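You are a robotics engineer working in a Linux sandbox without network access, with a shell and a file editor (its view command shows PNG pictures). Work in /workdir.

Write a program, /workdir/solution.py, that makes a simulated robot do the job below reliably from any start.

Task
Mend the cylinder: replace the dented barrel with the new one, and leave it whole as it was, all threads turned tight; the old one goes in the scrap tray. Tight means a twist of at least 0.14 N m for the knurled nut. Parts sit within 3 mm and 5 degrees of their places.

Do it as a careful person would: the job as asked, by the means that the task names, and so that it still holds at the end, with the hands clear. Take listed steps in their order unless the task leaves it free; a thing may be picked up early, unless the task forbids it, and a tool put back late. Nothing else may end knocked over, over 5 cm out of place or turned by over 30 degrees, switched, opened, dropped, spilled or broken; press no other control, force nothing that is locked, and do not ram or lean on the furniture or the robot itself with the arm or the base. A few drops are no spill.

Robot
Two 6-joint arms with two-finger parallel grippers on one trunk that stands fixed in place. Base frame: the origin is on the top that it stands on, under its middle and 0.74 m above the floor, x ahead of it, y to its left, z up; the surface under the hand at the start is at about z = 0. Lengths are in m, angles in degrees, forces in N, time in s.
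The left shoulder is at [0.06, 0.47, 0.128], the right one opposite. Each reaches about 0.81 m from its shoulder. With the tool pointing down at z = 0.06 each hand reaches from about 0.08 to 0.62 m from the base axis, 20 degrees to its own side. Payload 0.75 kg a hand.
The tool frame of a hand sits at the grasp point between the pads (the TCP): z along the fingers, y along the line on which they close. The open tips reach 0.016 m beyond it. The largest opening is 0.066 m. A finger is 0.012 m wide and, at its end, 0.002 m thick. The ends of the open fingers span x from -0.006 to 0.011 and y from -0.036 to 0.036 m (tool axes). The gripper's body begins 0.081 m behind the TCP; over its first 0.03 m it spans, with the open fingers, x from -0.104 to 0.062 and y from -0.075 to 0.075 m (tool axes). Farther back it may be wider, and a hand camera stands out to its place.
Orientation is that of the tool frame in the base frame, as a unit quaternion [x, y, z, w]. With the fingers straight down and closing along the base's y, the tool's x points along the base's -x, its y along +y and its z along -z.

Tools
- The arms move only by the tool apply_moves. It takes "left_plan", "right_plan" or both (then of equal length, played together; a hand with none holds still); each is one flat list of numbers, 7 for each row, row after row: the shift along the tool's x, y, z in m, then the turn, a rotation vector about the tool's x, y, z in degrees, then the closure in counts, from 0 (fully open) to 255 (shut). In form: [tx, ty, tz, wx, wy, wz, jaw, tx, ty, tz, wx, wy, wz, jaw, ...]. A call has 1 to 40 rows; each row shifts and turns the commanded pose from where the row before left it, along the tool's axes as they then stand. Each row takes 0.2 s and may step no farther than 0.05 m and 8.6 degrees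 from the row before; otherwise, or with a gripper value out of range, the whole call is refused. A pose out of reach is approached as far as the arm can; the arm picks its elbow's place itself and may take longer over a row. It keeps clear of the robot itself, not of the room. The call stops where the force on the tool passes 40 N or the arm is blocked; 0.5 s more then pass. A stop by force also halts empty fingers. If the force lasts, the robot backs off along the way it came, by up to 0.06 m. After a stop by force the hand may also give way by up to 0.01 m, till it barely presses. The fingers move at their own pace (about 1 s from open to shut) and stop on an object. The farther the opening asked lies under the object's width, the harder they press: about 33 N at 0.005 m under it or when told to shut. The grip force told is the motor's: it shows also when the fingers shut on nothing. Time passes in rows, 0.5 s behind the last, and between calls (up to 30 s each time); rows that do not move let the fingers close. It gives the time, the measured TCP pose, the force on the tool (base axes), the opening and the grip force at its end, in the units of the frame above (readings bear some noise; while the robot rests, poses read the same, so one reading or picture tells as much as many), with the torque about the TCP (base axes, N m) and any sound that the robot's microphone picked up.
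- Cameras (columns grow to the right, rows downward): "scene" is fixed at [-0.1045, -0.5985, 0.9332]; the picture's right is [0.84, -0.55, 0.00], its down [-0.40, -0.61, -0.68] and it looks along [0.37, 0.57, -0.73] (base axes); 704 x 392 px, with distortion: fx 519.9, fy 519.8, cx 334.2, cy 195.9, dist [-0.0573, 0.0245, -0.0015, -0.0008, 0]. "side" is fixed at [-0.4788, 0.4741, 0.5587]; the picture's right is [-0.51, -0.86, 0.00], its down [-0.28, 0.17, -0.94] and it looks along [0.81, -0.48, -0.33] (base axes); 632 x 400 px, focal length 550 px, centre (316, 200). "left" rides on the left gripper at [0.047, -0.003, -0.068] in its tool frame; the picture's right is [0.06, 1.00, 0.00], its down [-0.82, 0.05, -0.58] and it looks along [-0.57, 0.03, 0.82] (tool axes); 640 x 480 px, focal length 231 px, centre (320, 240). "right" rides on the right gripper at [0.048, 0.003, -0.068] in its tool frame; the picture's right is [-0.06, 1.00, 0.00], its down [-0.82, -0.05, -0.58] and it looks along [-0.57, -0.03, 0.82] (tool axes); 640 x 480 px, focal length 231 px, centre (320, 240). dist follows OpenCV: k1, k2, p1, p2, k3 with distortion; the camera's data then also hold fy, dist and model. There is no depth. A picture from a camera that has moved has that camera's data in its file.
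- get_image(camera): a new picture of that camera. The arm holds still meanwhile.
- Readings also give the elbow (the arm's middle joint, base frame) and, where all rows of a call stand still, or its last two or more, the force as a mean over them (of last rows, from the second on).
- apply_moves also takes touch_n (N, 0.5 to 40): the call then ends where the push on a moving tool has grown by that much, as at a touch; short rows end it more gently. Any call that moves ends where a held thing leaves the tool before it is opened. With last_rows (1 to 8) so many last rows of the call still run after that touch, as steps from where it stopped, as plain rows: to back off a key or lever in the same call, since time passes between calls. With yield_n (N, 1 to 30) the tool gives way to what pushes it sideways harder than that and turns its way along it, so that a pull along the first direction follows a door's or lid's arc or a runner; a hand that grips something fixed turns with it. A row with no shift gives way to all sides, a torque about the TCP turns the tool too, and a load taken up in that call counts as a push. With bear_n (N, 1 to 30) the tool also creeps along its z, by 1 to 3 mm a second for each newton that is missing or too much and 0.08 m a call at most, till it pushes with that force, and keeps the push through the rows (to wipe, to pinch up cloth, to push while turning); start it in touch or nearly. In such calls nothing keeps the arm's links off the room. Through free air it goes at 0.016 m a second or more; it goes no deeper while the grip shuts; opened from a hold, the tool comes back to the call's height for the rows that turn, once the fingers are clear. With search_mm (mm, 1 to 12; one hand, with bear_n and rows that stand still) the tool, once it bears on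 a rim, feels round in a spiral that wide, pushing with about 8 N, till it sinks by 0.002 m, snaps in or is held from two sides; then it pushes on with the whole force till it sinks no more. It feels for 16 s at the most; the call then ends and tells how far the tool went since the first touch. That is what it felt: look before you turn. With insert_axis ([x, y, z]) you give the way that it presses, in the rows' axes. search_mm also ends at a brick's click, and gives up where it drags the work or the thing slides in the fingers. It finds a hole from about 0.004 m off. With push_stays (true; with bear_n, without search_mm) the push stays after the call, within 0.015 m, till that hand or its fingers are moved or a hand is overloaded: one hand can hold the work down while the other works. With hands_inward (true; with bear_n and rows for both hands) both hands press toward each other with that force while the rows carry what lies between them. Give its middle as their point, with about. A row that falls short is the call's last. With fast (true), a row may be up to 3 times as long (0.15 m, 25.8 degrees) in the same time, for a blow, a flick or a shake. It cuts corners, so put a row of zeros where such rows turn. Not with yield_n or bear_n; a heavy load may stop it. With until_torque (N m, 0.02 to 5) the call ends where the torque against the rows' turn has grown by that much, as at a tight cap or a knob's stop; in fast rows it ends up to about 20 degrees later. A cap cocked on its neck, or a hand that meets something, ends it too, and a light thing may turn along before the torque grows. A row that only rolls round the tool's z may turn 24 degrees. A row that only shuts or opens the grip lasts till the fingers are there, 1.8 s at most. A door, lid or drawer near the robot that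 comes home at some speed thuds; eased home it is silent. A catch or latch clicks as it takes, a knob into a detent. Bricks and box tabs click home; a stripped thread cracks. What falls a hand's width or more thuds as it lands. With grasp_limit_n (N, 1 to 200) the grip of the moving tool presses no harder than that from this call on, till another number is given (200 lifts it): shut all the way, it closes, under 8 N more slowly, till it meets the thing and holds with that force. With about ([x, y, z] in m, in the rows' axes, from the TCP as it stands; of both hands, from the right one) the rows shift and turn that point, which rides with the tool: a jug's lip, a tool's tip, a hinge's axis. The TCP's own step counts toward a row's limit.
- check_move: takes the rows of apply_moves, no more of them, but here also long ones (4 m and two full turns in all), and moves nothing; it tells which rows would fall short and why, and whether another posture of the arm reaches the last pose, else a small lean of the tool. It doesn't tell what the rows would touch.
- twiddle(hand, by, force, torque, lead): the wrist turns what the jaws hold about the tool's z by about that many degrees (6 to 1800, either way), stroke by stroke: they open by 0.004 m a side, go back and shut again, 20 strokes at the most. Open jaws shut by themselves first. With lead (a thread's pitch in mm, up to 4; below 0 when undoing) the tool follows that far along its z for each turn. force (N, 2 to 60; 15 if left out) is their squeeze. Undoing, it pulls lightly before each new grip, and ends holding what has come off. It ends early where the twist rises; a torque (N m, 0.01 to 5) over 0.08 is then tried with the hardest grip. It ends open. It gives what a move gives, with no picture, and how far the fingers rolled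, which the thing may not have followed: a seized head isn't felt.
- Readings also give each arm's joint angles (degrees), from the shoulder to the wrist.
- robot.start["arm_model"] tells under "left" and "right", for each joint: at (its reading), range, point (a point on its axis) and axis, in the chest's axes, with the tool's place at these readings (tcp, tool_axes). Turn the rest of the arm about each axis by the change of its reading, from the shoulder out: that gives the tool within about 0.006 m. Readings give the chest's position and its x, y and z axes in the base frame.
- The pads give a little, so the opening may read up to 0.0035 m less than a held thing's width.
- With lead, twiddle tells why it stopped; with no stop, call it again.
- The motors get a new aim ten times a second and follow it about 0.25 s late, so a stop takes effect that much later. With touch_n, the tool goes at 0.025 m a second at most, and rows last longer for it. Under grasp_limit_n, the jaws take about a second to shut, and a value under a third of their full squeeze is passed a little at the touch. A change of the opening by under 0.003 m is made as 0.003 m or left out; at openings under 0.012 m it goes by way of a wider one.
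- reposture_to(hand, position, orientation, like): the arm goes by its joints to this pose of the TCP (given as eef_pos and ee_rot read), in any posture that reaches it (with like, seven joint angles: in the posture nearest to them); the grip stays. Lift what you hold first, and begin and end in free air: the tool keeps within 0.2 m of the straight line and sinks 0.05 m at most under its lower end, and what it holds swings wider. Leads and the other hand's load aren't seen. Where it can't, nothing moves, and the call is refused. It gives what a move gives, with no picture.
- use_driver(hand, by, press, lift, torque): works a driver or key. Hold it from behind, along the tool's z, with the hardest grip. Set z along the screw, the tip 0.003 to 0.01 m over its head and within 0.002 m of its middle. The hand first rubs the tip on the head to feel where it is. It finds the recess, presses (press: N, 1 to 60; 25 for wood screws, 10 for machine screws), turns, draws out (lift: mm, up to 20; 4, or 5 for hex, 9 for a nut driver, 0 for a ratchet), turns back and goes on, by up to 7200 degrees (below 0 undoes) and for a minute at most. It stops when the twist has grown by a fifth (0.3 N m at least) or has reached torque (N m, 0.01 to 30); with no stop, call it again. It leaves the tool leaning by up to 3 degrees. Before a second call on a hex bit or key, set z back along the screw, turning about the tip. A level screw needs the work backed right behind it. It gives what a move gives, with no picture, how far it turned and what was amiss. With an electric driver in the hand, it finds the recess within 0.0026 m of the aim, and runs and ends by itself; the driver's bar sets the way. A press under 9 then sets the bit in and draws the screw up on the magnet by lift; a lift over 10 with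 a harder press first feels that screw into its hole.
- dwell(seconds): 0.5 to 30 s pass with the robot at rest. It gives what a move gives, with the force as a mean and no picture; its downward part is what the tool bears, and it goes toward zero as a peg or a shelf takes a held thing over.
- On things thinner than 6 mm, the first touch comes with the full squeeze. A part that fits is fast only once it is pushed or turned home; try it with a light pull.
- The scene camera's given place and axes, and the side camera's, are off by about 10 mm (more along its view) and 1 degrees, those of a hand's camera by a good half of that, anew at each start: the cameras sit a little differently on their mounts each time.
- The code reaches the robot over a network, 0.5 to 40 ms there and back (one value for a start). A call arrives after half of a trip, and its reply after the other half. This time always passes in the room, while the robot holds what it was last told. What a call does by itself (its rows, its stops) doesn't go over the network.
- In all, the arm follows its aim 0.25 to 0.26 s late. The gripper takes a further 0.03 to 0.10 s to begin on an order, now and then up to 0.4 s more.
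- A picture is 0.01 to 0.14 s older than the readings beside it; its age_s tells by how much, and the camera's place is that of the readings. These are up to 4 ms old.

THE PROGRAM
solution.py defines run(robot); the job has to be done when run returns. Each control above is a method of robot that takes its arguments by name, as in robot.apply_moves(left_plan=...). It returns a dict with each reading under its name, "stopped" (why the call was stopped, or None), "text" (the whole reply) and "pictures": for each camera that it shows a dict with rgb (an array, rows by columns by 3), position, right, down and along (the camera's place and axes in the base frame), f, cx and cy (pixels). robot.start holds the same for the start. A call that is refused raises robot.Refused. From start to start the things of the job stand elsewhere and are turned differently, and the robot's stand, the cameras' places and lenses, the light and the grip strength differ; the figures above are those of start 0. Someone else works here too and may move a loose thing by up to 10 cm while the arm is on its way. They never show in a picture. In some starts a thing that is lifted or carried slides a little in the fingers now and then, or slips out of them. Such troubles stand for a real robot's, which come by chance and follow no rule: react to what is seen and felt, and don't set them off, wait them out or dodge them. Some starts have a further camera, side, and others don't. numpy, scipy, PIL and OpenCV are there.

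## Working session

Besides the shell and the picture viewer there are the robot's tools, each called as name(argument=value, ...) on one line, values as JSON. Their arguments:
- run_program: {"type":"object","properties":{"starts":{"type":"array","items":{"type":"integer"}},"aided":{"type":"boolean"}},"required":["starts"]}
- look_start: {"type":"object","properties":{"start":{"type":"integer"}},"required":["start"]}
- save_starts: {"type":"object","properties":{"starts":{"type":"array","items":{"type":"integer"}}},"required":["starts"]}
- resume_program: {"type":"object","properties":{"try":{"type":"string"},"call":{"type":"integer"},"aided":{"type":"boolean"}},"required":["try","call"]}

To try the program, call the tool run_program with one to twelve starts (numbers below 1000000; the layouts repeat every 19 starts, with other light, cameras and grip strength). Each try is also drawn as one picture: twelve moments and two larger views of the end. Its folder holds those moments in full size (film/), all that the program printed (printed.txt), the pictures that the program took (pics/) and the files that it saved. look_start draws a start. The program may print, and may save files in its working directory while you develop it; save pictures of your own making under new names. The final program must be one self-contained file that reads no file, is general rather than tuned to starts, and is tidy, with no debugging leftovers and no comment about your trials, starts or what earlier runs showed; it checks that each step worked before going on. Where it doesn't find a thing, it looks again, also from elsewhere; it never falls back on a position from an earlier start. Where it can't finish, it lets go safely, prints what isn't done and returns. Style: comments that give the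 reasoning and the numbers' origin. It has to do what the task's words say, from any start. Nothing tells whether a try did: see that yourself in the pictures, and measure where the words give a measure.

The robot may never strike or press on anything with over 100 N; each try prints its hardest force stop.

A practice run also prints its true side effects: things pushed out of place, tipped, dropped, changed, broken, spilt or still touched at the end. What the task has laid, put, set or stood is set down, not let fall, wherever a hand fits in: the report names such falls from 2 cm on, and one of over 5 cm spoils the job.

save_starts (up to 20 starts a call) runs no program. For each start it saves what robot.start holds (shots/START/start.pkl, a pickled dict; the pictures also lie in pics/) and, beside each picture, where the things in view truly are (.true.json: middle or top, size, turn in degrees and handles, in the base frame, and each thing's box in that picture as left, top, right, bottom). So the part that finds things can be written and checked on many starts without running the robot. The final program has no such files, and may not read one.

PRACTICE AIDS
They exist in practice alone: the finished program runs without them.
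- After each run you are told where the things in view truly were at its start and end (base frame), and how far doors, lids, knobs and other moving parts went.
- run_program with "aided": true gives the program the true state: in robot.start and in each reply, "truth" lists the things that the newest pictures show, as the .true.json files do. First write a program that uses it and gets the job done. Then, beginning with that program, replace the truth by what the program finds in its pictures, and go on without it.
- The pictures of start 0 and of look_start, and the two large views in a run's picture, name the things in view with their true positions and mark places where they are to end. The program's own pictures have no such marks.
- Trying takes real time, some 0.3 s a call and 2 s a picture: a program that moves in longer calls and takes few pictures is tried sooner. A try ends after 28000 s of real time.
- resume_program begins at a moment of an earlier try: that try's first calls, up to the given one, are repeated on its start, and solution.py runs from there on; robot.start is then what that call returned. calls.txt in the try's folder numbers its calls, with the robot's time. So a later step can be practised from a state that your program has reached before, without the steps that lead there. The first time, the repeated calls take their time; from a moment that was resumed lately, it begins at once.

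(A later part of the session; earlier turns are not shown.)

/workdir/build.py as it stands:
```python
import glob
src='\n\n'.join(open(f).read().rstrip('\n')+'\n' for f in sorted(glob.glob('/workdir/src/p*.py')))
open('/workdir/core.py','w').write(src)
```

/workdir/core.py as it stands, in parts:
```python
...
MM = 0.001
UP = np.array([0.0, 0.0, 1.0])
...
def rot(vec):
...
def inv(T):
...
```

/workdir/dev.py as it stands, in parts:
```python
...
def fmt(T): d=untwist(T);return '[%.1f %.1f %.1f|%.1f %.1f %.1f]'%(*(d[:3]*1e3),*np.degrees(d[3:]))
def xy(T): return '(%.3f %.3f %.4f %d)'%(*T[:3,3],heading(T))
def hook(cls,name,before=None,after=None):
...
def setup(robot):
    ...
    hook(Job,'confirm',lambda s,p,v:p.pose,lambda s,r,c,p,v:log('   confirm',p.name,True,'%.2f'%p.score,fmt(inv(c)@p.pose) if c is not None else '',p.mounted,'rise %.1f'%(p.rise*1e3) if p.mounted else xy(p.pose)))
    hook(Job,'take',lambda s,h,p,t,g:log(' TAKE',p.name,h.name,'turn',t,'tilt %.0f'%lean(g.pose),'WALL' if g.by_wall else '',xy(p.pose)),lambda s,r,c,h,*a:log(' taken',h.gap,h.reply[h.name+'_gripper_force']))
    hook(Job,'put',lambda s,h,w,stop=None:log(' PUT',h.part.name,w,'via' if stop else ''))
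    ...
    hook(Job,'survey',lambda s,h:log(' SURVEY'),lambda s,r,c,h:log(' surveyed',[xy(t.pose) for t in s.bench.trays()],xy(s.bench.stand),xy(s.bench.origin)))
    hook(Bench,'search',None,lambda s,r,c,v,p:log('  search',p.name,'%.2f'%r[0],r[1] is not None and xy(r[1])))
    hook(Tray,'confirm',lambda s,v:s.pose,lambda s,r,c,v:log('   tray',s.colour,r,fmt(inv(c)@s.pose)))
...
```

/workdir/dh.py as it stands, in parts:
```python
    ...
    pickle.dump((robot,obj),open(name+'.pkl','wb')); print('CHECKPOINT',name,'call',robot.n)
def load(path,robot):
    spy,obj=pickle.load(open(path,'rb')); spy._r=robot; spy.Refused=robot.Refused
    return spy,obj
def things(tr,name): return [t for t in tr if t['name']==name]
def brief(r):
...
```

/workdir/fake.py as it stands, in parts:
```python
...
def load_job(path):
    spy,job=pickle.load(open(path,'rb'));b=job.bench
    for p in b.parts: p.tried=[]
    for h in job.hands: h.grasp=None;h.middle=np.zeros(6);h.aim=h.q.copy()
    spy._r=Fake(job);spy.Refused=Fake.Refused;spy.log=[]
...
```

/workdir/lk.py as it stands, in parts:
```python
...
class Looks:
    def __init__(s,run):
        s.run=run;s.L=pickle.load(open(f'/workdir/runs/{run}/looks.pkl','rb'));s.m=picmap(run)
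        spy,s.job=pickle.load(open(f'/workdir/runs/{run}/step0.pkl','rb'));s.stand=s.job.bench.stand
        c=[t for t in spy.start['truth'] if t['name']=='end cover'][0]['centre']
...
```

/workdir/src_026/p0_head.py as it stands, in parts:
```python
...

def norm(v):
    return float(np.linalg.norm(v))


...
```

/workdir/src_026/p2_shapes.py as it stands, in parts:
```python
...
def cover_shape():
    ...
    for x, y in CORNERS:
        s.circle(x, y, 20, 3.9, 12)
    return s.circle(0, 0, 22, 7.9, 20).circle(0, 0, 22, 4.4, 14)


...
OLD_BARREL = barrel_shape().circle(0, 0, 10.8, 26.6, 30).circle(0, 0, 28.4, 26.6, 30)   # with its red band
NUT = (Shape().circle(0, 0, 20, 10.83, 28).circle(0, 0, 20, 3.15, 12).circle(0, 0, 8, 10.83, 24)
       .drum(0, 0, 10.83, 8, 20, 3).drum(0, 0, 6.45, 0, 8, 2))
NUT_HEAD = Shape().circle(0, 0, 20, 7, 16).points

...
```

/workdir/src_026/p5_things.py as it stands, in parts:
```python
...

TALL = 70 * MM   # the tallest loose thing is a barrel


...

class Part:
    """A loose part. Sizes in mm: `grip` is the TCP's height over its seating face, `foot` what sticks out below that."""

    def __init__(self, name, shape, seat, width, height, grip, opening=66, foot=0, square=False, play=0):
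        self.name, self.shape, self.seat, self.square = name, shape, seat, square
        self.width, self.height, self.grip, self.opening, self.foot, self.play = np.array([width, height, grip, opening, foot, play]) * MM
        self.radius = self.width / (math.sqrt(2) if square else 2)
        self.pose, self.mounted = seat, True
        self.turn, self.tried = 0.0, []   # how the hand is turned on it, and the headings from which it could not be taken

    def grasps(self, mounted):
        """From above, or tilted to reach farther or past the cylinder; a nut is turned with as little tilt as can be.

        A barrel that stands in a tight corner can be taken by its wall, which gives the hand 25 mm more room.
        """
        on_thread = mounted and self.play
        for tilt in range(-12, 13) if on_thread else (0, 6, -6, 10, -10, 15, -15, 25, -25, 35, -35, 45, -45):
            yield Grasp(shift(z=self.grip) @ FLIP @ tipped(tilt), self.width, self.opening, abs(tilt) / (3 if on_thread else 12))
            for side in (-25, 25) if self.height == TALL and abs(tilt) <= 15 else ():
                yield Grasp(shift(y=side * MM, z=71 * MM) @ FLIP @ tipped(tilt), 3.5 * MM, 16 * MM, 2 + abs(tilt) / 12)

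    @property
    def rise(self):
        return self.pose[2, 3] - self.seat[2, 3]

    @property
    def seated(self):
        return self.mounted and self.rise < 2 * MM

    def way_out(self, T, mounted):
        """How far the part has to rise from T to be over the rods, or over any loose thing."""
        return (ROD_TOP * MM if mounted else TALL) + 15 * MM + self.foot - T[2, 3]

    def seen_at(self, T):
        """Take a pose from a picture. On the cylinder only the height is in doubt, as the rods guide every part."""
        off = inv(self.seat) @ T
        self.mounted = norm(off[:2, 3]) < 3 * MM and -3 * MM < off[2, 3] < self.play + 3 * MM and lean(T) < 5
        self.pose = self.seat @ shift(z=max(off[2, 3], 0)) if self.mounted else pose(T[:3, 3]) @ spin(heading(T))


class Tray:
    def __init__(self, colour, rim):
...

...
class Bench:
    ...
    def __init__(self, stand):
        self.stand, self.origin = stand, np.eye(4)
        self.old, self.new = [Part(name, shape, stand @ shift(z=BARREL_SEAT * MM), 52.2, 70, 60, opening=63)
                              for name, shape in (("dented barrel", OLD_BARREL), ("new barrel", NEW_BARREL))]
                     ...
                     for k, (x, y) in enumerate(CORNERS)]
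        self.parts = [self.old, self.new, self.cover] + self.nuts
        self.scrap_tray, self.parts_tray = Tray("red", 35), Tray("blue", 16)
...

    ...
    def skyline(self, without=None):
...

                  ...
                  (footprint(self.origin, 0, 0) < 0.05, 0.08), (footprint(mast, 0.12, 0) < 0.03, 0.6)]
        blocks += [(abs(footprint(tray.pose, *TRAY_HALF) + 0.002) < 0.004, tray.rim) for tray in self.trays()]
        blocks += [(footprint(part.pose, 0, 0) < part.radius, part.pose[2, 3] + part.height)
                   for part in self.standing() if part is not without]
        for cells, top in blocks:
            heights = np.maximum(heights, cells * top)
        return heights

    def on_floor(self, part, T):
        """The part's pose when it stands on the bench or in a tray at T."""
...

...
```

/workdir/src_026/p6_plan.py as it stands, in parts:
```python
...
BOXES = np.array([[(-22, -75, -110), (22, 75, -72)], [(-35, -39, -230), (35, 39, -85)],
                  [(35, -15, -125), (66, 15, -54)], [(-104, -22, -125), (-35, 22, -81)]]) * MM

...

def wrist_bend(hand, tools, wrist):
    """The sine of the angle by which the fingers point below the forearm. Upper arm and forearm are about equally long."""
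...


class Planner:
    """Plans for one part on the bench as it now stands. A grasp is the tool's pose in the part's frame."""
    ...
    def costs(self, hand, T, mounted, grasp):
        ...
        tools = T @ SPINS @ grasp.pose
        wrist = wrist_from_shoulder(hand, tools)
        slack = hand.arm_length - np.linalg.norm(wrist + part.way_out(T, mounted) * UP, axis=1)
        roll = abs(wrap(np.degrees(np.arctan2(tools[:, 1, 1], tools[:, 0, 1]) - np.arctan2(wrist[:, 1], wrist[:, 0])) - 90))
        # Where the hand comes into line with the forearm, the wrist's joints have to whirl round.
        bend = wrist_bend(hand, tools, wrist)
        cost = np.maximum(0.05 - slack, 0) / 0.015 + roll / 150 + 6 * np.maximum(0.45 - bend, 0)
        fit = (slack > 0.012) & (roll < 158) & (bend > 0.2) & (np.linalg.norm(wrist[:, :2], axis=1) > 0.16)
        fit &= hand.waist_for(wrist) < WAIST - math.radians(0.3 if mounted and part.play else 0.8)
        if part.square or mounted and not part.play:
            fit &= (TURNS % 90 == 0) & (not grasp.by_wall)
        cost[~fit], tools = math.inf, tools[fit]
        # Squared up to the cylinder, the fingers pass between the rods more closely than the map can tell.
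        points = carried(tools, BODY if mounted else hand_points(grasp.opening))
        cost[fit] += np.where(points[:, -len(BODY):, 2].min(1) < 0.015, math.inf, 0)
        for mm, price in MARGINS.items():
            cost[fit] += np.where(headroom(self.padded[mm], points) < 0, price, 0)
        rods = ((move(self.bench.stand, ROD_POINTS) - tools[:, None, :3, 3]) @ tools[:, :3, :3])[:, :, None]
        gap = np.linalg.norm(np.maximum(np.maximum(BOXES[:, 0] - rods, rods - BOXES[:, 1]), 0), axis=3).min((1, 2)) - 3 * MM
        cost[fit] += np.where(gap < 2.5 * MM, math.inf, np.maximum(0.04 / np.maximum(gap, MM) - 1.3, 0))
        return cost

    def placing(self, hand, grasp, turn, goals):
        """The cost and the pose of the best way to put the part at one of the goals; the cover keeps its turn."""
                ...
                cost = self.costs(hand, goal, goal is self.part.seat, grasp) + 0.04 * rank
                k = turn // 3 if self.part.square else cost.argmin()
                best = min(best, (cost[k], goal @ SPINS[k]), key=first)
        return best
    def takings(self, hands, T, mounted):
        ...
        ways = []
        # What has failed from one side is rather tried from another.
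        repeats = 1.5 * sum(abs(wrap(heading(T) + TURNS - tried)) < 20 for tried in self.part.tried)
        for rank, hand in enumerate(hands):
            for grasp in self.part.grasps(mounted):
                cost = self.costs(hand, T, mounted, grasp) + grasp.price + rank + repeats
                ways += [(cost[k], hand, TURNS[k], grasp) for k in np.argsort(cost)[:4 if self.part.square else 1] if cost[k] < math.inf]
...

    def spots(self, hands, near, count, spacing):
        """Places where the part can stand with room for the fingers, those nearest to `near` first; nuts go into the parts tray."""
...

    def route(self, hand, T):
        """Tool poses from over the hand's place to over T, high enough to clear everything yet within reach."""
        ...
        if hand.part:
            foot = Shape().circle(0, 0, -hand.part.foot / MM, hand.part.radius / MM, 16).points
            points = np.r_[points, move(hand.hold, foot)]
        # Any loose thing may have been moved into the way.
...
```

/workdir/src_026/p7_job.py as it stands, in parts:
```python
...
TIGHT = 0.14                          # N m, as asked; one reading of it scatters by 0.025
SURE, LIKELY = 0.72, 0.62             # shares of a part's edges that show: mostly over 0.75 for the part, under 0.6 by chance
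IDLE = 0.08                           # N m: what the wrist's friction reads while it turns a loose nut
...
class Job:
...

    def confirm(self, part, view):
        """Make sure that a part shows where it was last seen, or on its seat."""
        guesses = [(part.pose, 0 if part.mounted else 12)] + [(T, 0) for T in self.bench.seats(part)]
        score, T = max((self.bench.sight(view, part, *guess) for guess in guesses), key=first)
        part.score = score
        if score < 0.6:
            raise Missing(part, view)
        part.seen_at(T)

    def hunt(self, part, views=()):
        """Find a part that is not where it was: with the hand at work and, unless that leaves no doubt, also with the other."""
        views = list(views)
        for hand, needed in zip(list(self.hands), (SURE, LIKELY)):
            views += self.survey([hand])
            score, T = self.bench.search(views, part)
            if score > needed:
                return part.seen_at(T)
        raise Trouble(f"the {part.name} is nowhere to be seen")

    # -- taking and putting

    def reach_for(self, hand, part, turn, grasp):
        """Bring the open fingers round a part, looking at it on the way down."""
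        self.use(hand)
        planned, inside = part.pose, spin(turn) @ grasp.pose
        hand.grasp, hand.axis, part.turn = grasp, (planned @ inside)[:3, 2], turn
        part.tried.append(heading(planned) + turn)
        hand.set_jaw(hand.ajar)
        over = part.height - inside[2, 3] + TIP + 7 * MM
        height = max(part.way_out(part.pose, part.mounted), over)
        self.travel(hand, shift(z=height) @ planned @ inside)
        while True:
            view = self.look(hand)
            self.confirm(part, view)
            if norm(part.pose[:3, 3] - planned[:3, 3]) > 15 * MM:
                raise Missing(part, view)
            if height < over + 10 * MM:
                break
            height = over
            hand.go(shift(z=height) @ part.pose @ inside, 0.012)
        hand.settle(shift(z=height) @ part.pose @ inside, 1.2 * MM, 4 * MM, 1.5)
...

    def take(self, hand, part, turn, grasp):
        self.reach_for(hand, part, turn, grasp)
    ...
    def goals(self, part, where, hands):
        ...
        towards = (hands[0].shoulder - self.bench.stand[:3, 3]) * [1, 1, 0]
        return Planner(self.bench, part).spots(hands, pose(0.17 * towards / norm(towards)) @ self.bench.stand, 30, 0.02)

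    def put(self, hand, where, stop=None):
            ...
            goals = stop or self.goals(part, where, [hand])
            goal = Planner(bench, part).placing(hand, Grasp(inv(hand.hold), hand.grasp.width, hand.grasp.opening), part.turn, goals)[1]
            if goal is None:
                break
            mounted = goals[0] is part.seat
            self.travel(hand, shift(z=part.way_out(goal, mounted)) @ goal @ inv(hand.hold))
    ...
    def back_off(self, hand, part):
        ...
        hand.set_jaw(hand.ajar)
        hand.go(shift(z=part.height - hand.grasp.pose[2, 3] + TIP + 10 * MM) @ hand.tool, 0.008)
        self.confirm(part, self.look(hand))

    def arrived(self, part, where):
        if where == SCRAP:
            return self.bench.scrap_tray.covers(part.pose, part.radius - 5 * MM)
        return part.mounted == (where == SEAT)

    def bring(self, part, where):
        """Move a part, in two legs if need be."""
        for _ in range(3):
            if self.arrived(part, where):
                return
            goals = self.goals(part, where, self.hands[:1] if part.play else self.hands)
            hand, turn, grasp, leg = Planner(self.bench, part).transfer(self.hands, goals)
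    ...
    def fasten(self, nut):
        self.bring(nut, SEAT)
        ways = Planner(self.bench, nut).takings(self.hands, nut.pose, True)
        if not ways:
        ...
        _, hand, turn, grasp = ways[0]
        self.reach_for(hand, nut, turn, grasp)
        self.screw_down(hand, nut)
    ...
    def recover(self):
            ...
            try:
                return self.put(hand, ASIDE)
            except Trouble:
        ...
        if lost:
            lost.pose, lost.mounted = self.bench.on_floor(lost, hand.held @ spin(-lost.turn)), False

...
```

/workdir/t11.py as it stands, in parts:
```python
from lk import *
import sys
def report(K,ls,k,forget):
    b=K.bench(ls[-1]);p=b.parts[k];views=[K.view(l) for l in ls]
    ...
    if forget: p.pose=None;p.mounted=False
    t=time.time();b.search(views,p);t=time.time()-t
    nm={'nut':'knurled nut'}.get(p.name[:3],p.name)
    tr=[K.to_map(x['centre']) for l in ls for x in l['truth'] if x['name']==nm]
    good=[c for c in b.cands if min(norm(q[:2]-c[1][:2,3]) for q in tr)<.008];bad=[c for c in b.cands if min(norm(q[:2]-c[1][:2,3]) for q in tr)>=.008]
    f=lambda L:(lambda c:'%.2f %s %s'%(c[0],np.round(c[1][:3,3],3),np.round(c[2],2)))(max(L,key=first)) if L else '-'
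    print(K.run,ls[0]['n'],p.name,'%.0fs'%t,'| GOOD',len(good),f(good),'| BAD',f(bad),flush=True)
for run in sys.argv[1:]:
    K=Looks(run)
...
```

View /workdir/v/m.png

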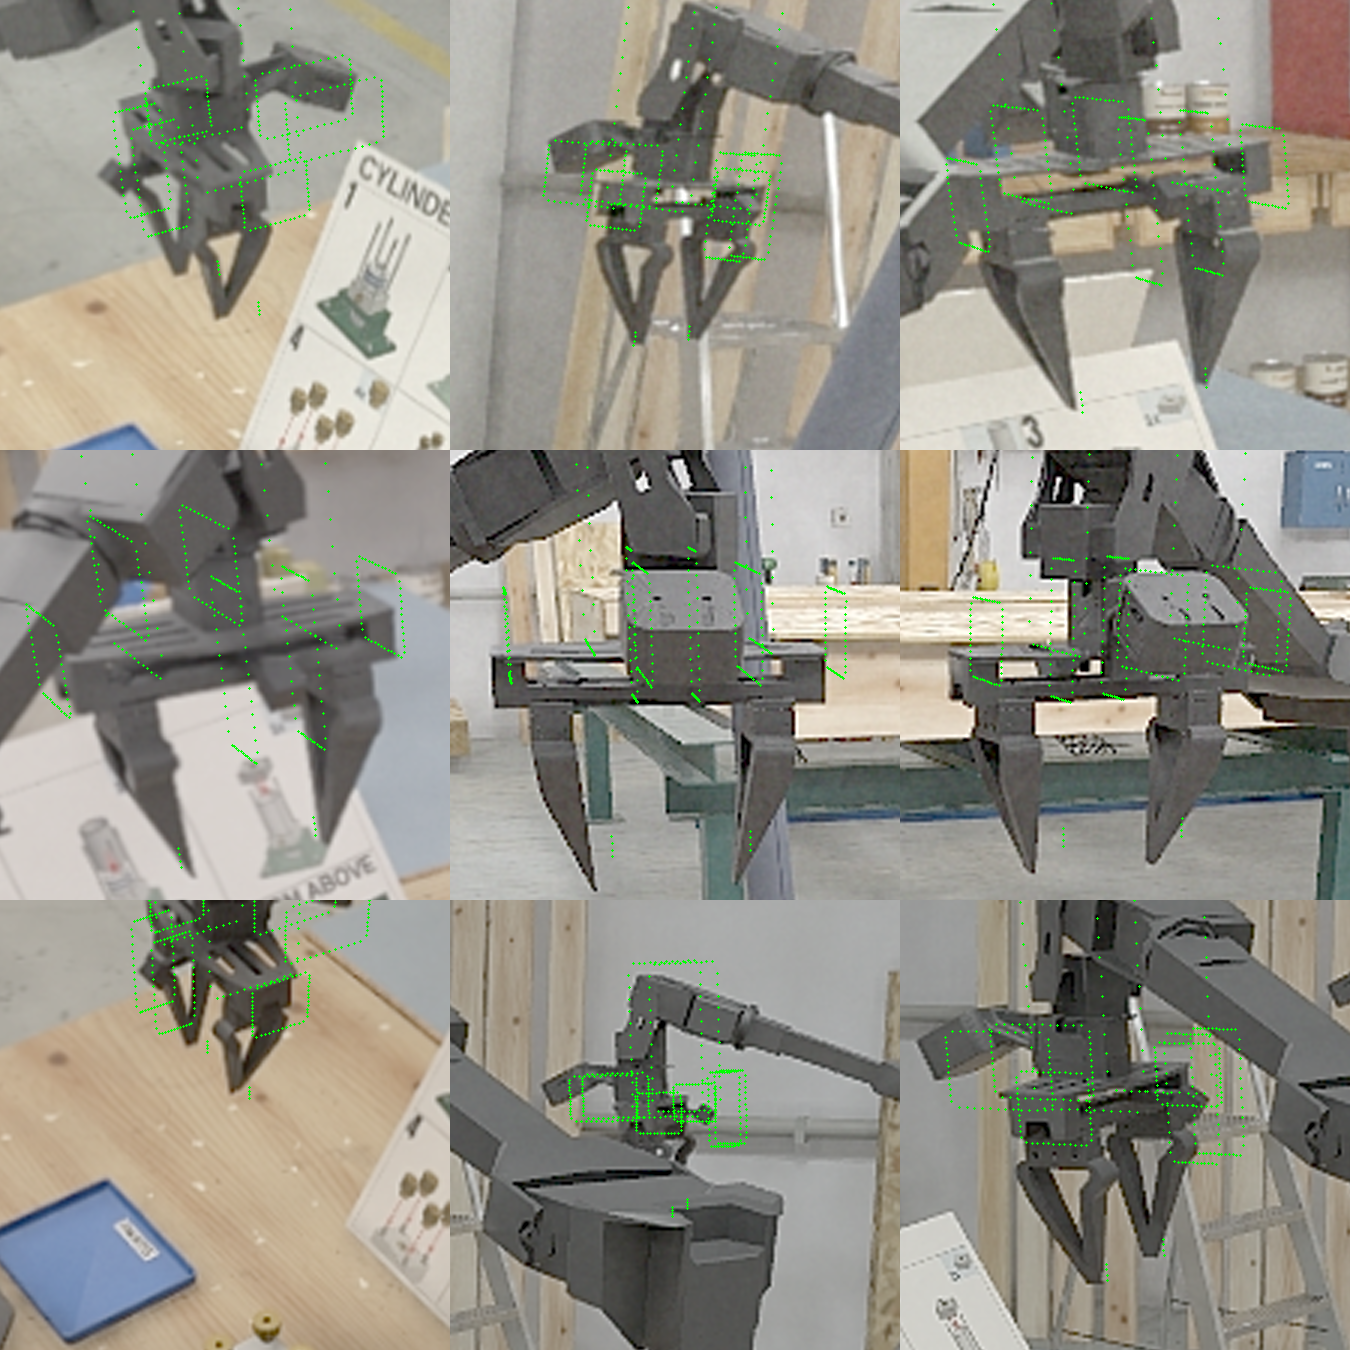

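```bash
cd /workdir && cat > mkcp.py <<'E'
"""mkcp.py RUN : replay with the present core up to the first recover and save the job there"""
from replay import *
run=sys.argv[1];r=Replay(run);os.makedirs('/tmp/rp/'+run,exist_ok=True);os.chdir('/tmp/rp/'+run)
robot=Spy(r);job=Job(robot);dev.setup(robot)
def stop(s):
    robot.log=[];pickle.dump((robot,job),open(f'/workdir/runs/{run}/trouble.pkl','wb'));print('saved at call',robot.n);os._exit(0)
Job.recover=stop
job.mend()
E
OMP_NUM_THREADS=1 python3 -u mkcp.py 026_start19; cat ed.py; cat t9.py
```

```text
328 stopped in row 8 (left hand): the held thing left the tool; the commanded pose is now the measured one; looking again
saved at call 328
def sub(path,old,new,count=1):
    s=open(path).read()
    assert s.count(old)>=1,(path,old)
    assert count!=1 or s.count(old)==1,(path,old,s.count(old))
    open(path,'w').write(s.replace(old,new))
def between(path,a,b,new):
    s=open(path).read()
    i=s.index(a);j=s.index(b,i) if b else len(s)
    open(path,'w').write(s[:i]+new+s[j:])
P0,P1,P2,P3,P4,P5,P6,P7=sorted(__import__('glob').glob('/workdir/src/p*.py'))[:8]
from t8 import *
ims=[]
for k in SC:
    job,views=get(k);b=job.bench;hands=sorted(job.hands,key=lambda h:norm(h.shoulder-b.stand[:3,3]))
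    b.origin=twist(np.mean([untwist(h.base) for h in hands],0))
    b.scrap_tray.find(views);b.parts_tray.find(views);b.note(views);sc,T=b.search(views,b.new);b.new.seen_at(T)
    for h in hands: h.limits[0,1]=WAIST
    job.hands=hands;out=[];t0=time.time()
    def bring(part,where):
        for _ in range(3):
            if job.arrived(part,where):return
            goals=job.goals(part,where,job.hands[:1] if part.play else job.hands)
            P=Planner(b,part);h,turn,grasp,leg=P.transfer(job.hands,goals);job.hands.sort(key=lambda o:o is not h)
            c0=P.costs(h,part.pose,part.mounted,grasp)[turn//3]
            c,goal=P.placing(h,grasp,turn,leg)
            out.append('%s:%s t%d c%.1f/%.1f%s'%(part.name[:3],h.name[0],round(lean(grasp.pose))+1000*grasp.by_wall,c0,c,'' if leg is goals else ' VIA %s'%goal[:2,3].round(2)))
            part.seen_at(goal)
    for part,where in [(p,ASIDE) for p in b.nuts+[b.cover]]+[(b.old,SCRAP)]:bring(part,where)
    S=b.skyline();ims.append(cv2.applyColorMap(np.clip(np.sqrt(S/.3)*255,0,255).astype(np.uint8),cv2.COLORMAP_JET)[::-1,::-1][20:190,20:280].copy())
    for part in [b.new,b.cover]+b.nuts:bring(part,SEAT)
    print(k,round(sc,2),' | '.join(out),round(time.time()-t0))
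mont(ims,'v/a.png',3,1.7)
```

```bash
cd /workdir && python3 - <<'E'
from ed import *
# ---- pose helpers
sub(P0,'''def norm(v):''','''def tip_of(T):
    """0 for a thing that stands upright, 90 for one on its side, 180 for one on its head."""
    return 0 if T[2, 2] > 0.95 else 180 if T[2, 2] < -0.95 else 90


def about(point, motions):
    """Turns about a point instead of the origin."""
    return pose(point) @ motions @ pose(-point)


def norm(v):''')
# ---- shapes
sub(P2,'''        s.circle(x, y, 20, 3.9, 12)
    return s.circle(0, 0, 22, 7.9, 20).circle(0, 0, 22, 4.4, 14)''','''        s.circle(x, y, 20, 3.9, 12).circle(x, y, 0, 3.9, 12)
    return s.circle(0, 0, 22, 7.9, 20).circle(0, 0, 22, 4.4, 14).circle(0, 0, -5, 23.3, 30)''')
sub(P2,'''.circle(0, 0, 8, 10.83, 24)
       .drum''','''.circle(0, 0, 8, 10.83, 24)
       .circle(0, 0, 0, 6.45, 16).circle(0, 0, 0, 3.15, 12).drum''')
sub(P2,"NUT_HEAD = Shape().circle(0, 0, 20, 7, 16).points","NUT_HEAD = Shape().circle(0, 0, 16, 7, 16).points")
# ---- Part
between(P5,"class Part:","class Tray:",'''class Part:
    """A loose part. Sizes in mm: `grip` is the TCP's height over its seating face, `foot` what sticks out below that."""

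    def __init__(self, name, shape, seat, width, height, grip, opening=66, foot=0, square=False, play=0):
        self.name, self.shape, self.seat, self.square, self.tube = name, shape, seat, square, height * MM == TALL
        self.width, self.height, self.grip, self.opening, self.foot, self.play = np.array([width, height, grip, opening, foot, play]) * MM
        self.radius = self.width / (math.sqrt(2) if square else 2)
        self.hull = np.concatenate([Shape().circle(0, 0, z, self.radius / MM, 4 if square else 32).points for z in (-foot, height)])
        self.centre = self.hull.mean(0)
        # How it may come to rest: a tube is the same either way up, and a nut can also lean on its shank.
        self.tips = (0, 90) if self.tube else (0, 180, 90) if square else (0, 180, 90, 62)
        self.pose, self.mounted = seat, True
        self.turn, self.tried = 0.0, []   # how the hand is turned on it, and the ways in which it could not be taken

    def grasps(self, T, mounted):
        """From above, or tilted to reach farther or past the cylinder; a nut is turned with as little tilt as can be.

        A barrel that stands in a tight corner can be taken by its wall, which gives the hand 25 mm more room.
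        A fallen part is taken by its middle, and so near the fingertips that these stay clear of the bench.
        """
        on_thread, tip = mounted and self.play, tip_of(T)
        if tip:
            for tilt in [sign * tilt for tilt in range(tip - 45, min(tip + 46, 181), 15) for sign in (1, -1)]:
                for back in (3, 10.5):
                    T = pose(self.centre) @ FLIP @ tipped(tilt) @ shift(-2.5 * MM, 0, -back * MM)
                    yield Grasp(T, self.width, self.opening, back / 10 + abs(abs(tilt) - tip) / 45)
            return
        for tilt in range(-12, 13) if on_thread else (0, 6, -6, 10, -10, 15, -15, 25, -25, 35, -35, 45, -45):
            yield Grasp(shift(z=self.grip) @ FLIP @ tipped(tilt), self.width, self.opening, abs(tilt) / (3 if on_thread else 12))
            for side in (-25, 25) if self.tube and abs(tilt) <= 15 else ():
                yield Grasp(shift(y=side * MM, z=71 * MM) @ FLIP @ tipped(tilt), 3.5 * MM, 16 * MM, 2 + abs(tilt) / 12)

    @property
    def rise(self):
        return self.pose[2, 3] - self.seat[2, 3]

    @property
    def seated(self):
        return self.mounted and self.rise < 2 * MM

    @property
    def middle(self):
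        return move(self.pose, self.centre)

    def span(self, T):
        """The heights of its lowest and highest points at T."""
        heights = move(T, self.hull)[:, 2]
        return heights.min(), heights.max()

    def way_out(self, T, mounted):
        """How far the part has to rise from T to be over the rods, or over any loose thing."""
        return max((ROD_TOP * MM if mounted else TALL) - self.span(T)[0], 0) + 15 * MM

    def seen_at(self, T):
        """Take a pose from a picture. On its seat only the height is in doubt, as the rods guide every part."""
        off = (inv(self.seat) @ T)[:3, 3]
        self.mounted = norm(off[:2]) < 4 * MM and off[2] > -3 * MM and T[2, 3] < (ROD_TOP - 1) * MM and T[2, 2] > 0.99
        if self.mounted and off[2] < self.play + 3 * MM:
            T = self.seat @ shift(z=max(off[2], 0))
        elif lean(T) < 3:
            T = about(move(T, self.centre), pose(axes=rot(np.cross(T[:3, 2], UP) * T[2, 2]))) @ T
        self.pose = T


''')
# ---- Bench
sub(P5,'''        blocks += [(abs(footprint(tray.pose, *TRAY_HALF) + 0.002) < 0.004, tray.rim) for tray in self.trays()]
        blocks += [(footprint(part.pose, 0, 0) < part.radius, part.pose[2, 3] + part.height)
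                   for part in self.standing() if part is not without]
''','''        blocks += [(abs(footprint(tray.pose, *TRAY_HALF) + 0.002) < 0.004, tray.rim) for tray in self.trays()]
        for part in [part for part in self.standing() if part is not without]:
            radius = np.linalg.norm((move(part.pose, part.hull) - part.middle)[:, :2], axis=1).max()
            blocks.append((footprint(pose(part.middle), 0, 0) < radius, part.span(part.pose)[1]))
''')
between(P5,"    def on_floor(self, part, T):",None,'''    def floors(self):
        """The height at which a thing comes to rest on each cell: the bench, a tray, the base plate, or on top of the cylinder."""
        heights = 7.5 * MM * (footprint(self.stand, 0.05, 0.075) < 0)
        heights[footprint(self.stand, 0.03, 0.03) < 0] = (NUT_SEAT if self.cover.seated else ROD_TOP) * MM
        for tray in self.trays():
            heights[footprint(tray.pose, *TRAY_HALF) < 0] = tray.floor
        return heights

    def on_floor(self, part, T):
        """The part's pose when it has sunk from T onto whatever is under it."""
        return shift(z=self.floors()[cell_of(move(T, part.centre))] - part.span(T)[0]) @ T

    def sight(self, view, part, T, around=0):
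        """How well a view shows the part near T, and its pose there; None if it is hidden. It may be so many mm farther off."""
        others = [(STAND, self.stand)] + [(other.shape, other.pose) for other in self.standing() if other is not part] + view.hiding
        turns = part.square or tip_of(T) == 90

        def fitted(T, leaning=0.5):
            spread = spread_of([4, 4, 1.5 + leaning / 3], [leaning, leaning, 5 if turns else 0.01])
            score, T = fit_thing(view.pic, view.camera, part.shape, T, spread, others, pose(move(T, part.centre)))
            # From afar a nut has few edges, which print or a knot in the wood can mimic; its brass they cannot.
            if part.play:
                head = view.hues_at(move(T, NUT_HEAD), others)
                score *= min(1.0, 1.5 - np.mean(head["seen"] & ~head["brass"]))
            return score - leaning / 100, T

        points, ways = visible_edges(view.pic, inv(T) @ view.camera, [(part.shape, np.eye(4))], moved(inv(T), others))
        if len(points) < 20:
            return 0.0, None
        best = fitted(T)
        if around and best[0] < 0.8:
            shifts = np.arange(-around, around + 0.1, 1.0) * MM
            poses = about(move(T, part.centre), grid_of(shifts, shifts, [0], [0], [0], range(-12, 13, 3) if turns else [0])) @ T
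            best = max([best] + [fitted(T) for T in poses[np.argsort(-scan(view.pic, view.camera, points, ways, poses, 2))[:3]]], key=first)
            best = max(best, fitted(best[1], 8), key=first)
        return best

    def seats(self, part, rise):
        """The part's poses from its seat up the rods."""
        return [part.seat @ shift(z=z) for z in np.arange(0, rise + 1e-6, 3 * MM)] * self.can_take(part)

    def leads(self, view, part, tip, near):
        """The places where a view most looks like the part's upper half when it rests tipped like this: anywhere, or near its last place."""
        pic, eye, floors = view.pic, view.camera[:3, 3], self.floors()
        free = footprint(pose(part.middle), 0, 0) < 0.025 if near else grow(self.bare, 0.03) > 0
        for other in self.standing():
            if other is not part and (other.play or not other.mounted):
                free &= footprint(pose(other.middle), 0, 0) > other.width / 2
        rest = spin(heading(part.seat)) @ tipped(tip) @ pose(-part.centre)
        points, ways = part.shape.edges(move(inv(rest), 0.3 * UP))
        upper = np.flatnonzero(move(rest, points)[:, 2] > 0)[::2]
        step = (5 if near else 10) * (2 if part.play else 1)
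        yaws = range(0, 180 if part.tube else 360, step) if tip % 180 else range(-45, 45, step) if part.square else [0]
        pixels = np.stack(np.meshgrid(np.arange(0, pic.width, 3), np.arange(0, pic.height, 3)), -1).reshape(-1, 2)
        pixels = pixels[pic.shows(pixels)]
        if part.play:
            pixels = pixels[ndimage.maximum_filter(hues(pic.image, view.wood)["brass"], 11)[pixels[:, 1], pixels[:, 0]]]
        places = []
        for floor in np.unique(floors):
            middles = pic.on_level(view.camera, pixels, floor - part.span(rest)[0])
            cells = cell_of(middles)
            places += list(middles[free[cells] & (floors[cells] == floor) & (np.linalg.norm(middles - eye, axis=1) < 1.7 * eye[2])])
        if not places:
            return
        poses = np.tile(np.array([spin(yaw) @ rest for yaw in yaws]), (len(places), 1, 1))
        places = np.repeat(places, len(yaws), 0)
        poses[:, :3, 3] += places
        scores = scan(pic, view.camera, points[upper], ways[upper], poses, 2)
        for _ in range(4):
            best = scores.argmax()
            scores[np.linalg.norm(places - places[best], axis=1) < (3 * MM if near else part.radius)] = 0
            yield self.sight(view, part, poses[best], 3 if near else 0)[1]

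    def search(self, views, part, near=False):
        """Look for a part on the rods and all over the bench, or only near its last place. Returns how well the views agree, and its pose."""
        best, self.cands = (0.0, None), []
        for tip in part.tips:
            leads = [T for view in views for T in self.leads(view, part, tip, near)]
            leads += self.seats(part, ROD_TOP * MM - part.seat[2, 3]) * (tip == 0)
            for T in [T for T in leads if T is not None]:
                fits = [(*self.sight(view, part, T), (0.35 / norm(T[:3, 3] - view.camera[:3, 3])) ** 2) for view in views]
                fits = [fit for fit in fits if fit[1] is not None]
                # Near views count for more, and half a far view's vote for chance keeps a single likeness from winning.
                score = np.average([fit[0] for fit in fits] + [0.5], weights=[fit[2] for fit in fits] + [0.5])
                if fits and score > best[0]:
                    best = (score, max(fits, key=first)[1])
                if fits: self.cands.append((score, max(fits, key=first)[1], [f[0] for f in fits]))
            if best[0] > SURE and not near:
                break
        return best
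''')
sub(P5,"TALL = 70 * MM   # the tallest loose thing is a barrel","TALL = 70 * MM              # the tallest loose thing is a barrel\nSURE, LIKELY = 0.72, 0.62   # shares of a part's edges that show: mostly over 0.75 for the part itself, under 0.6 by chance")
s=open(P7).read();i=s.index("SURE, LIKELY =");j=s.index("IDLE = ");open(P7,'w').write(s[:i]+s[j:])
# ---- planner
sub(P6,"[(-104, -22, -125), (-35, 22, -81)]","[(-104, -22, -125), (-35, 22, -96)]")
between(P6,"def wrist_bend(","class Planner",'''def wrist_angles(hand, tools, wrist):
    """The sine of the angle by which the fingers point below the forearm, and about what the last two joints read, in degrees.

    Upper arm and forearm are about equally long.
    """
    out = np.linalg.norm(wrist[:, :2], axis=1)
    slant = np.arctan2(wrist[:, 2], out) - np.arccos(np.minimum(np.linalg.norm(wrist, axis=1) / hand.arm_length, 1))
    forearm = np.c_[wrist[:, :2] * (np.cos(slant) / out)[:, None], np.sin(slant)]
    hinge = np.cross(forearm, tools[:, :3, 2])
    bend = (hinge * np.cross(UP, wrist)).sum(1) / out
    pitch = np.arctan2(np.linalg.norm(hinge, axis=1), (forearm * tools[:, :3, 2]).sum(1))
    roll = np.arctan2((hinge * tools[:, :3, 0]).sum(1), (hinge * tools[:, :3, 1]).sum(1))
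    return bend, np.degrees(pitch), abs(np.degrees(roll))


''')
between(P6,"        wrist = wrist_from_shoulder(hand, tools)\n        slack","        for mm, price in MARGINS.items():",'''        wrist = wrist_from_shoulder(hand, tools)
        lifted = wrist + part.way_out(T, mounted) * UP
        slack = hand.arm_length - np.linalg.norm(lifted, axis=1)
        (bend, _, roll), pitch = wrist_angles(hand, tools, wrist), wrist_angles(hand, tools, lifted)[1]
        # Where the hand comes into line with the forearm, the wrist's joints have to whirl round.
        cost = np.maximum(0.05 - slack, 0) / 0.015 + roll / 150 + 6 * np.maximum(0.45 - bend, 0)
        fit = (slack > 0.012) & (roll < 158) & (pitch < 120) & (bend > 0.2) & (np.linalg.norm(wrist[:, :2], axis=1) > 0.16)
        fit &= hand.waist_for(wrist) < WAIST - math.radians(0.3 if mounted and part.play else 0.8)
        if part.square or mounted and not part.play:
            fit &= (TURNS % 90 == 0) & (not grasp.by_wall)
        if tip_of(T) == 90:
            fit &= (abs(tools[:, 2, 1]) < (0.07 if part.square else 0.03)) & (tools[:, 2, 2] < -0.6)
        # What has failed from one side is rather tried from another.
        cost += 1.5 * sum(tools[:, :3, 0] @ tried > 0.94 for tried in part.tried)
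        cost[~fit], tools = math.inf, tools[fit]
        if not fit.any():
            return cost
        # Squared up to the cylinder, the fingers pass between the rods more closely than the map can tell.
        points = carried(tools, BODY if mounted else hand_points(grasp.opening))
        body, tips = points[:, -len(BODY):, 2].min(1), points[..., 2].min(1) - part.span(T)[0]
        cost[fit] += np.select([(body < 5 * MM) | (tips < 1 * MM) & (not mounted), body < 15 * MM], [math.inf, 1.5])
''')
between(P6,"                k = turn // 3 if self.part.square","                best = min(best, (cost[k]","                k = turn // 3 if self.part.square and not tip_of(self.part.pose) else cost.argmin()\n")
sub(P6,'''        # What has failed from one side is rather tried from another.
        repeats = 1.5 * sum(abs(wrap(heading(T) + TURNS - tried)) < 20 for tried in self.part.tried)
''','')
sub(P6," + rank + repeats"," + rank")
sub(P6,"for grasp in self.part.grasps(mounted):","for grasp in self.part.grasps(T, mounted):")
between(P6,"    def spots(self,","    def route(self",'''    def spots(self, hands, near, count, spacing, in_tray=False):
        """Places where the part can stand with room for the fingers: in the parts tray, or else those nearest to a point."""
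        bench, part = self.bench, self.part
        free = CELL * ndimage.distance_transform_edt(self.skyline < 0.005) > part.radius + 0.026
        free &= CELL * ndimage.distance_transform_edt(self.skyline < 0.1) > 0.085
        free &= np.any([(abs(footprint(pose(hand.shoulder), 0, 0) - 0.36) < 0.17)
                        & (hand.waist_for(CELLS - hand.shoulder[:2]) < WAIST - math.radians(2)) for hand in hands], axis=0)
        spots, distance = [], footprint(pose(near), 0, 0)
        if in_tray and bench.parts_tray.pose is not None:
            slots = [bench.parts_tray.pose @ shift(1.35 * x * MM, 1.2 * y * MM) for x, y in CORNERS]
            spots = [T for T in slots if free[cell_of(T[:3, 3])]]
        free &= (bench.floors() == 0) & (not spots)
        while free.any() and len(spots) < count:
            spots.append(shift(*CELLS.reshape(-1, 2)[np.where(free, distance, math.inf).argmin()]) @ spin(heading(part.seat)))
            free &= footprint(spots[-1], 0, 0) > spacing
        return [bench.on_floor(part, T) for T in spots]

    def transfer(self, hands, goals):
        """The hand, turn and grasp for the next leg, and that leg's goals: a stop on the way, if no one grasp serves both ends."""
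        part = self.part
        ways = self.takings(hands, part.pose, part.mounted)
        best = self.righting(hands, ways) if tip_of(part.pose) else (*self.best_of(ways, goals), goals)
        for rank, stop in enumerate(self.spots(hands, part.middle, 80, 0.03) if best[0] > 6 and not tip_of(part.pose) else []):
            cost, *leg = self.best_of(ways, [stop])
            cost += 1 + 0.03 * rank
            if cost + 0.5 < best[0]:
                best = min(best, (cost + self.best_of(self.takings(hands, stop, False), goals[:3])[0], *leg, [stop]), key=first)
        if best[1] is None:
            raise Trouble(f"no hand can move the {part.name} from where it is")
        return best[1:]

    def righting(self, hands, ways):
        """A fallen part gets a quarter turn: taken with the hand 45 degrees to one side, put down with it 45 to the other.

        Where there is no room for that, it is first laid somewhere else.
        """
        part, best = self.part, (math.inf, None)
        spots = self.spots(hands, part.middle, 24, 0.04)
        for tip, price in ((tip_of(part.pose) - 90, 0), (tip_of(part.pose), 4)):
            # A grasp that serves for a quarter turn leans 45 degrees from the part's axis at one end of it and 135 at the other.
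            suited = [way for way in ways if -way[3].pose[2, 2] > math.cos(math.radians(tip + 46))]
            for rank, spot in enumerate(spots):
                for yaw in range(0, 360, 30) if tip == 90 else [0]:
                    stop = about(move(spot, part.centre), spin(yaw) @ tipped(tip)) @ spot
                    stop = shift(z=-part.span(stop)[0]) @ stop
                    cost, *leg = self.best_of(suited, [stop])
                    cost += price + 0.05 * rank
                    if cost + 1 < best[0]:
                        onward = [way[0] for way in self.takings(hands, stop, False)
                                  if tip == 0 or -way[3].pose[2, 2] > math.cos(math.radians(tip - 44))]
                        best = min(best, (cost + min(onward, default=math.inf), *leg, [stop]), key=first)
        return best

''')
sub(P6,'''            foot = Shape().circle(0, 0, -hand.part.foot / MM, hand.part.radius / MM, 16).points
            points = np.r_[points, move(hand.hold, foot)]''','''            points = np.r_[points, move(hand.hold, hand.part.hull)]''')
# ---- job
between(P7,"    def confirm(self, part, view):","    def take(self",'''    def confirm(self, part, view):
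        """Make sure that a part shows where it was last seen; a nut may also be higher or lower on its thread."""
        guesses = [(T, 0) for T in [part.pose] + self.bench.seats(part, part.play)] if part.mounted else [(part.pose, 12)]
        score, T = max((self.bench.sight(view, part, *guess) for guess in guesses), key=first)
        part.score = score
        if score < 0.6:
            raise Missing(part, view)
        part.seen_at(T)

    def hunt(self, part, views=()):
        """Find a part that is not where it was: with the hand at work and, unless that leaves no doubt, also with the other."""
        views = list(views)
        for hand, needed in zip(list(self.hands), (SURE, LIKELY)):
            views += self.survey([hand])
            score, T = self.bench.search(views, part)
            if score > needed:
                part.seen_at(T)
                return self.inspect(part)
        raise Trouble(f"the {part.name} is nowhere to be seen")

    def inspect(self, part):
        """Only a close look tells for sure which way up a part is."""
        hand, turn, grasp = self.best_taking(part)
        self.hover(hand, part, turn, grasp)
        view = self.look(hand)
        score, T = self.bench.search([view], part, near=True)
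        if score < 0.6:
            raise Missing(part, view)
        part.seen_at(T)
        part.tried.pop()

    # -- taking and putting

    def best_taking(self, part):
        ways = Planner(self.bench, part).takings(self.hands, part.pose, part.mounted)
        if not ways:
            raise Trouble(f"no hand reaches the {part.name}")
        return ways[0][1:]

    def hover(self, hand, part, turn, grasp):
        """Go to where the part would be lifted to. Returns that height over the grasp, and the one at which the fingers just clear it."""
        self.use(hand)
        tool = part.pose @ spin(turn) @ grasp.pose
        hand.grasp, hand.axis, part.turn = grasp, tool[:3, 2], turn
        part.tried.append(tool[:3, 0])
        hand.set_jaw(hand.ajar)
        over = part.span(part.pose)[1] - tool[2, 3] + TIP + 7 * MM
        height = max(part.way_out(part.pose, part.mounted), over)
        self.travel(hand, shift(z=height) @ tool)
        return height, over

    def reach_for(self, hand, part, turn, grasp):
        """Bring the open fingers round a part, looking at it on the way down."""
        planned, inside = part.pose, spin(turn) @ grasp.pose
        height, over = self.hover(hand, part, turn, grasp)
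        while True:
            view = self.look(hand)
            self.confirm(part, view)
            if norm(part.pose[:3, 3] - planned[:3, 3]) > 15 * MM:
                raise Missing(part, view)
            if height < over + 10 * MM:
                break
            height = over
            hand.go(shift(z=height) @ part.pose @ inside, 0.012)
        hand.settle(shift(z=height) @ part.pose @ inside, 1.2 * MM, 4 * MM, 1.5)
        if hand.feel_to(part.pose @ inside, 6 * MM) > 4 * MM:
            raise Trouble(f"the fingers touched something on their way to the {part.name}")
        hand.settle(part.pose @ inside, 0.7 * MM)

''')
sub(P7,'''pose(0.17 * towards / norm(towards)) @ self.bench.stand, 30, 0.02)''','''self.bench.stand[:3, 3] + 0.17 * towards / norm(towards), 30, 0.02, part.play)''')
between(P7,"            goal = Planner(bench, part).placing(hand, Grasp(inv","            mounted = goals[0] is part.seat",'''            # The hand makes up for a part's slide in the fingers, except in a quarter turn, which leaves it no room for that.
            grasp = hand.grasp if tip_of(part.pose) else Grasp(inv(hand.hold), hand.grasp.width, hand.grasp.opening)
            goal = Planner(bench, part).placing(hand, grasp, part.turn, goals)[1]
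            if goal is None:
                break
            if tip_of(part.pose):
                goal = bench.on_floor(part, goal @ grasp.pose @ hand.hold)
''')
sub(P7,"shift(z=part.height - hand.grasp.pose[2, 3] + TIP + 10 * MM) @ hand.tool","shift(z=part.span(part.pose)[1] - hand.tool[2, 3] + TIP + 10 * MM) @ hand.tool")
between(P7,"    def arrived(self","            if self.arrived(",'''    def arrived(self, part, where):
        if where == SEAT:
            return part.mounted and part.rise < part.play + 3 * MM
        if where == SCRAP:
            return self.bench.scrap_tray.covers(pose(part.middle), part.radius - 5 * MM) and part.span(part.pose)[0] < 10 * MM
        return part.pose[2, 2] > 0.999 and part.span(part.pose)[0] < 10 * MM

    def bring(self, part, where):
        """Move a part, in several legs if need be."""
        for _ in range(6):
''')
between(P7,"        ways = Planner(self.bench, nut).takings","        self.reach_for(hand, nut","        hand, turn, grasp = self.best_taking(nut)\n")
sub(P7,"                return self.put(hand, ASIDE)","                return self.put(hand, ASIDE, [hand.part.pose] if tip_of(hand.part.pose) else None)")
sub(P7,'''            lost.pose, lost.mounted = self.bench.on_floor(lost, hand.held @ spin(-lost.turn)), False''','''            lost.pose, lost.mounted = None, False
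            # A barrel may have landed on either end, so the old one's red band is no longer to be relied on.
            lost.shape = NEW_BARREL if lost.tube else lost.shape''')
sub('dh.py',"    return spy,obj\n","    migrate(obj)\n    return spy,obj\n")
sub('dh.py',"def load(path,robot):",'''def migrate(job):
    """give old checkpoints the present parts"""
    b=getattr(job,'bench',None)
    if b:
        for p,n in zip(b.parts,Bench(b.stand).parts):
            keep={k:v for k,v in p.__dict__.items() if k in('pose','mounted','turn','seat')}
            p.__dict__.update(n.__dict__);p.__dict__.update(keep)
def load(path,robot):''')
sub('fake.py',"    for p in b.parts: p.tried=[]\n","    migrate(job)\n")
sub('dev.py',"def xy(T): return '(%.3f %.3f %.4f %d)'%(*T[:3,3],heading(T))","def xy(T): return '(%.3f %.3f %.4f %d)'%(*T[:3,3],heading(T)) if T[2,2]>.999 else '(%.3f %.3f %.4f axis %d TIP %d)'%(*T[:3,3],math.degrees(math.atan2(T[1,2],T[0,2])),math.degrees(math.acos(max(-1,T[2,2]))))")
sub('dev.py',"hook(Bench,'search',None,lambda s,r,c,v,p:log('  search',p.name,","hook(Bench,'search',None,lambda s,r,c,v,p,near=False:log('  search',p.name,'near'*near,")
sub('dev.py',"'tilt %.0f'%lean(g.pose)","'tilt %.0f'%math.degrees(math.acos(min(1,-g.pose[2,2])))")
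E
python3 build.py && python3 fake.py runs/024_start3/step0.pkl && grep -n "TAKE\|SAY" /tmp/fk/log.txt
```

```text
done 513 956.1000000000602
2:26 t0  TAKE nut 1 left turn 291 tilt 0  (0.231 0.107 0.1600 -3)
20:67 t92  TAKE nut 2 left turn 300 tilt 0  (0.279 0.151 0.1600 -3)
38:108 t187  TAKE nut 3 left turn 294 tilt 0  (0.233 0.153 0.1600 -3)
54:149 t281  TAKE nut 4 left turn 297 tilt 0  (0.277 0.105 0.1600 -3)
70:190 t375  TAKE end cover left turn 270 tilt 0  (0.255 0.129 0.1400 -3)
80:214 t408  TAKE dented barrel left turn 270 tilt 35  (0.255 0.129 0.0700 -3)
92:239 t446  TAKE new barrel left turn 210 tilt 6 WALL (0.168 0.120 0.0000 0)
100:260 t478  TAKE new barrel left turn 213 tilt 0  (0.240 -0.000 -0.0015 71)
115:293 t519  TAKE end cover left turn 270 tilt 0  (0.315 0.290 0.0035 -3)
127:318 t552  TAKE nut 1 left turn 291 tilt 0  (0.318 0.413 0.0025 50)
149:366 t653  TAKE nut 2 left turn 300 tilt 0  (0.321 0.475 0.0025 56)
171:414 t754  TAKE nut 3 left turn 324 tilt 0  (0.170 0.285 -0.0015 0)
193:462 t852  TAKE nut 4 left turn 288 tilt 0  (0.215 0.270 -0.0015 38)
```

```bash
cd /workdir && python3 - <<'E'
from ed import *
between(P5,'''    """A loose part. Sizes in mm''',"        # How it may come to rest",'''    """A loose part. Sizes in mm: `rings` are heights and radii that enclose it, `grip` is the TCP's height over its seating face."""

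    def __init__(self, name, shape, seat, rings, width, grip, opening, square=False, tube=False, play=0):
        self.name, self.shape, self.seat, self.square, self.tube = name, shape, seat, square, tube
        self.width, self.radius, self.grip, self.opening, self.play = np.array([width, rings[-1][1], grip, opening, play]) * MM
        self.hull = np.concatenate([Shape().circle(0, 0, z, radius, 4 if square else 32).points for z, radius in rings])
        self.centre = (rings[0][0] + rings[-1][0]) / 2 * MM * UP
''')
between(P5,"        self.old, self.new = [Part(","        self.parts = [",'''        self.old, self.new = [Part(name, shape, stand @ shift(z=BARREL_SEAT * MM), [(0, 26.1), (70, 26.1)], 52.2, 60, 63, tube=True)
                              for name, shape in (("dented barrel", OLD_BARREL), ("new barrel", NEW_BARREL))]
        self.new.pose, self.new.mounted = None, False
        self.cover = Part("end cover", COVER, stand @ shift(z=COVER_SEAT * MM), [(-5, 42.4), (22, 42.4)], 60, 15, 66, square=True)
        self.nuts = [Part(f"nut {k + 1}", NUT, stand @ shift(x * MM, y * MM, NUT_SEAT * MM), [(0, 6.5), (8, 10.85), (20, 10.85)],
                          21.7, 19, 31, play=THREAD) for k, (x, y) in enumerate(CORNERS)]
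''')
sub('lk.py',"spy,s.job=pickle.load(open(f'/workdir/runs/{run}/step0.pkl','rb'));","spy,s.job=pickle.load(open(f'/workdir/runs/{run}/step0.pkl','rb'));migrate(s.job);")
E
grep -n "\.height\|\.foot" src/p[5-7]*.py; python3 build.py
python3 - <<'E'
import re
s=open('t11.py').read()
i=s.index('for run in sys.argv')
open('t11.py','w').write(s[:i].replace("np.round(c[1][:3,3],3)","dev.xy(c[1])").replace("import sys","import sys,dev").replace("norm(q[:2]-c[1][:2,3])","norm(q[:2]-move(c[1],p.centre)[:2])").replace("def report(K,ls,k,forget):","def report(K,ls,k,forget,near=False):").replace("b.search(views,p)","b.search(views,p,near)"))
E
cat > t13.py <<'E'
from t11 import *
K=Looks('026_start19')
report(K,[l for l in K.L if 330<=l['n']<=341],1,True)
report(K,[l for l in K.L if 342<=l['n']<=352],1,True)
report(K,[l for l in K.L if 315<=l['n']<=315],1,False,True)
K=Looks('025_start14')
report(K,[l for l in K.L if 384<=l['n']<=397],3,False)
for n,k in ((382,3),(30,3),(76,4),(234,2),(298,1),(344,2)):
    report(K,[K.at(n)],k,False,True)
E
python3 t13.py
```

```text
src/p5_things.py:227:        pixels = np.stack(np.meshgrid(np.arange(0, pic.width, 3), np.arange(0, pic.height, 3)), -1).reshape(-1, 2)
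026_start19 333 new barrel 11s | GOOD 5 0.78 (0.308 0.155 0.0238 axis 171 TIP 90) [0.85 0.76 0.89 0.76 0.83] | BAD 0.60 (0.250 0.074 0.0339 axis 80 TIP 89) [0.55 0.68 0.61 0.56 0.65]
026_start19 344 new barrel 10s | GOOD 0 - | BAD 0.73 (0.305 0.144 0.0260 axis 166 TIP 91) [0.87 0.79]
026_start19 315 new barrel 1s | GOOD 8 0.80 (0.329 0.134 0.0000 1) [0.87] | BAD -
025_start14 384 nut 1 2s | GOOD 6 0.86 (0.240 0.420 0.0040 0) [0.86 0.95 0.95 0.94 0.95] | BAD 0.40 (0.456 -0.053 0.0002 0) [0.27]
025_start14 382 nut 1 1s | GOOD 13 0.93 (0.298 0.397 0.0040 0) [0.98] | BAD 0.32 (0.322 0.412 -0.0111 axis -89 TIP 7) [0.29]
025_start14 30 nut 1 1s | GOOD 8 0.84 (0.229 0.086 0.1601 0) [0.86] | BAD 0.68 (0.206 0.106 0.0181 axis -11 TIP 90) [0.73]
025_start14 76 nut 2 1s | GOOD 5 0.78 (0.275 0.132 0.1598 0) [0.8] | BAD -
025_start14 234 end cover 2s | GOOD 17 0.89 (0.252 0.109 0.1401 0) [0.92] | BAD 0.37 (0.255 0.090 0.1896 axis -4 TIP 90) [0.36]
025_start14 298 new barrel 1s | GOOD 5 0.77 (0.114 0.137 -0.0002 0) [0.82] | BAD 0.31 (0.152 0.128 0.0254 axis 178 TIP 89) [0.28]
025_start14 344 end cover 2s | GOOD 8 0.84 (0.285 0.273 0.0033 0) [0.88] | BAD 0.48 (0.289 0.283 0.0279 axis 90 TIP 90) [0.48]
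```

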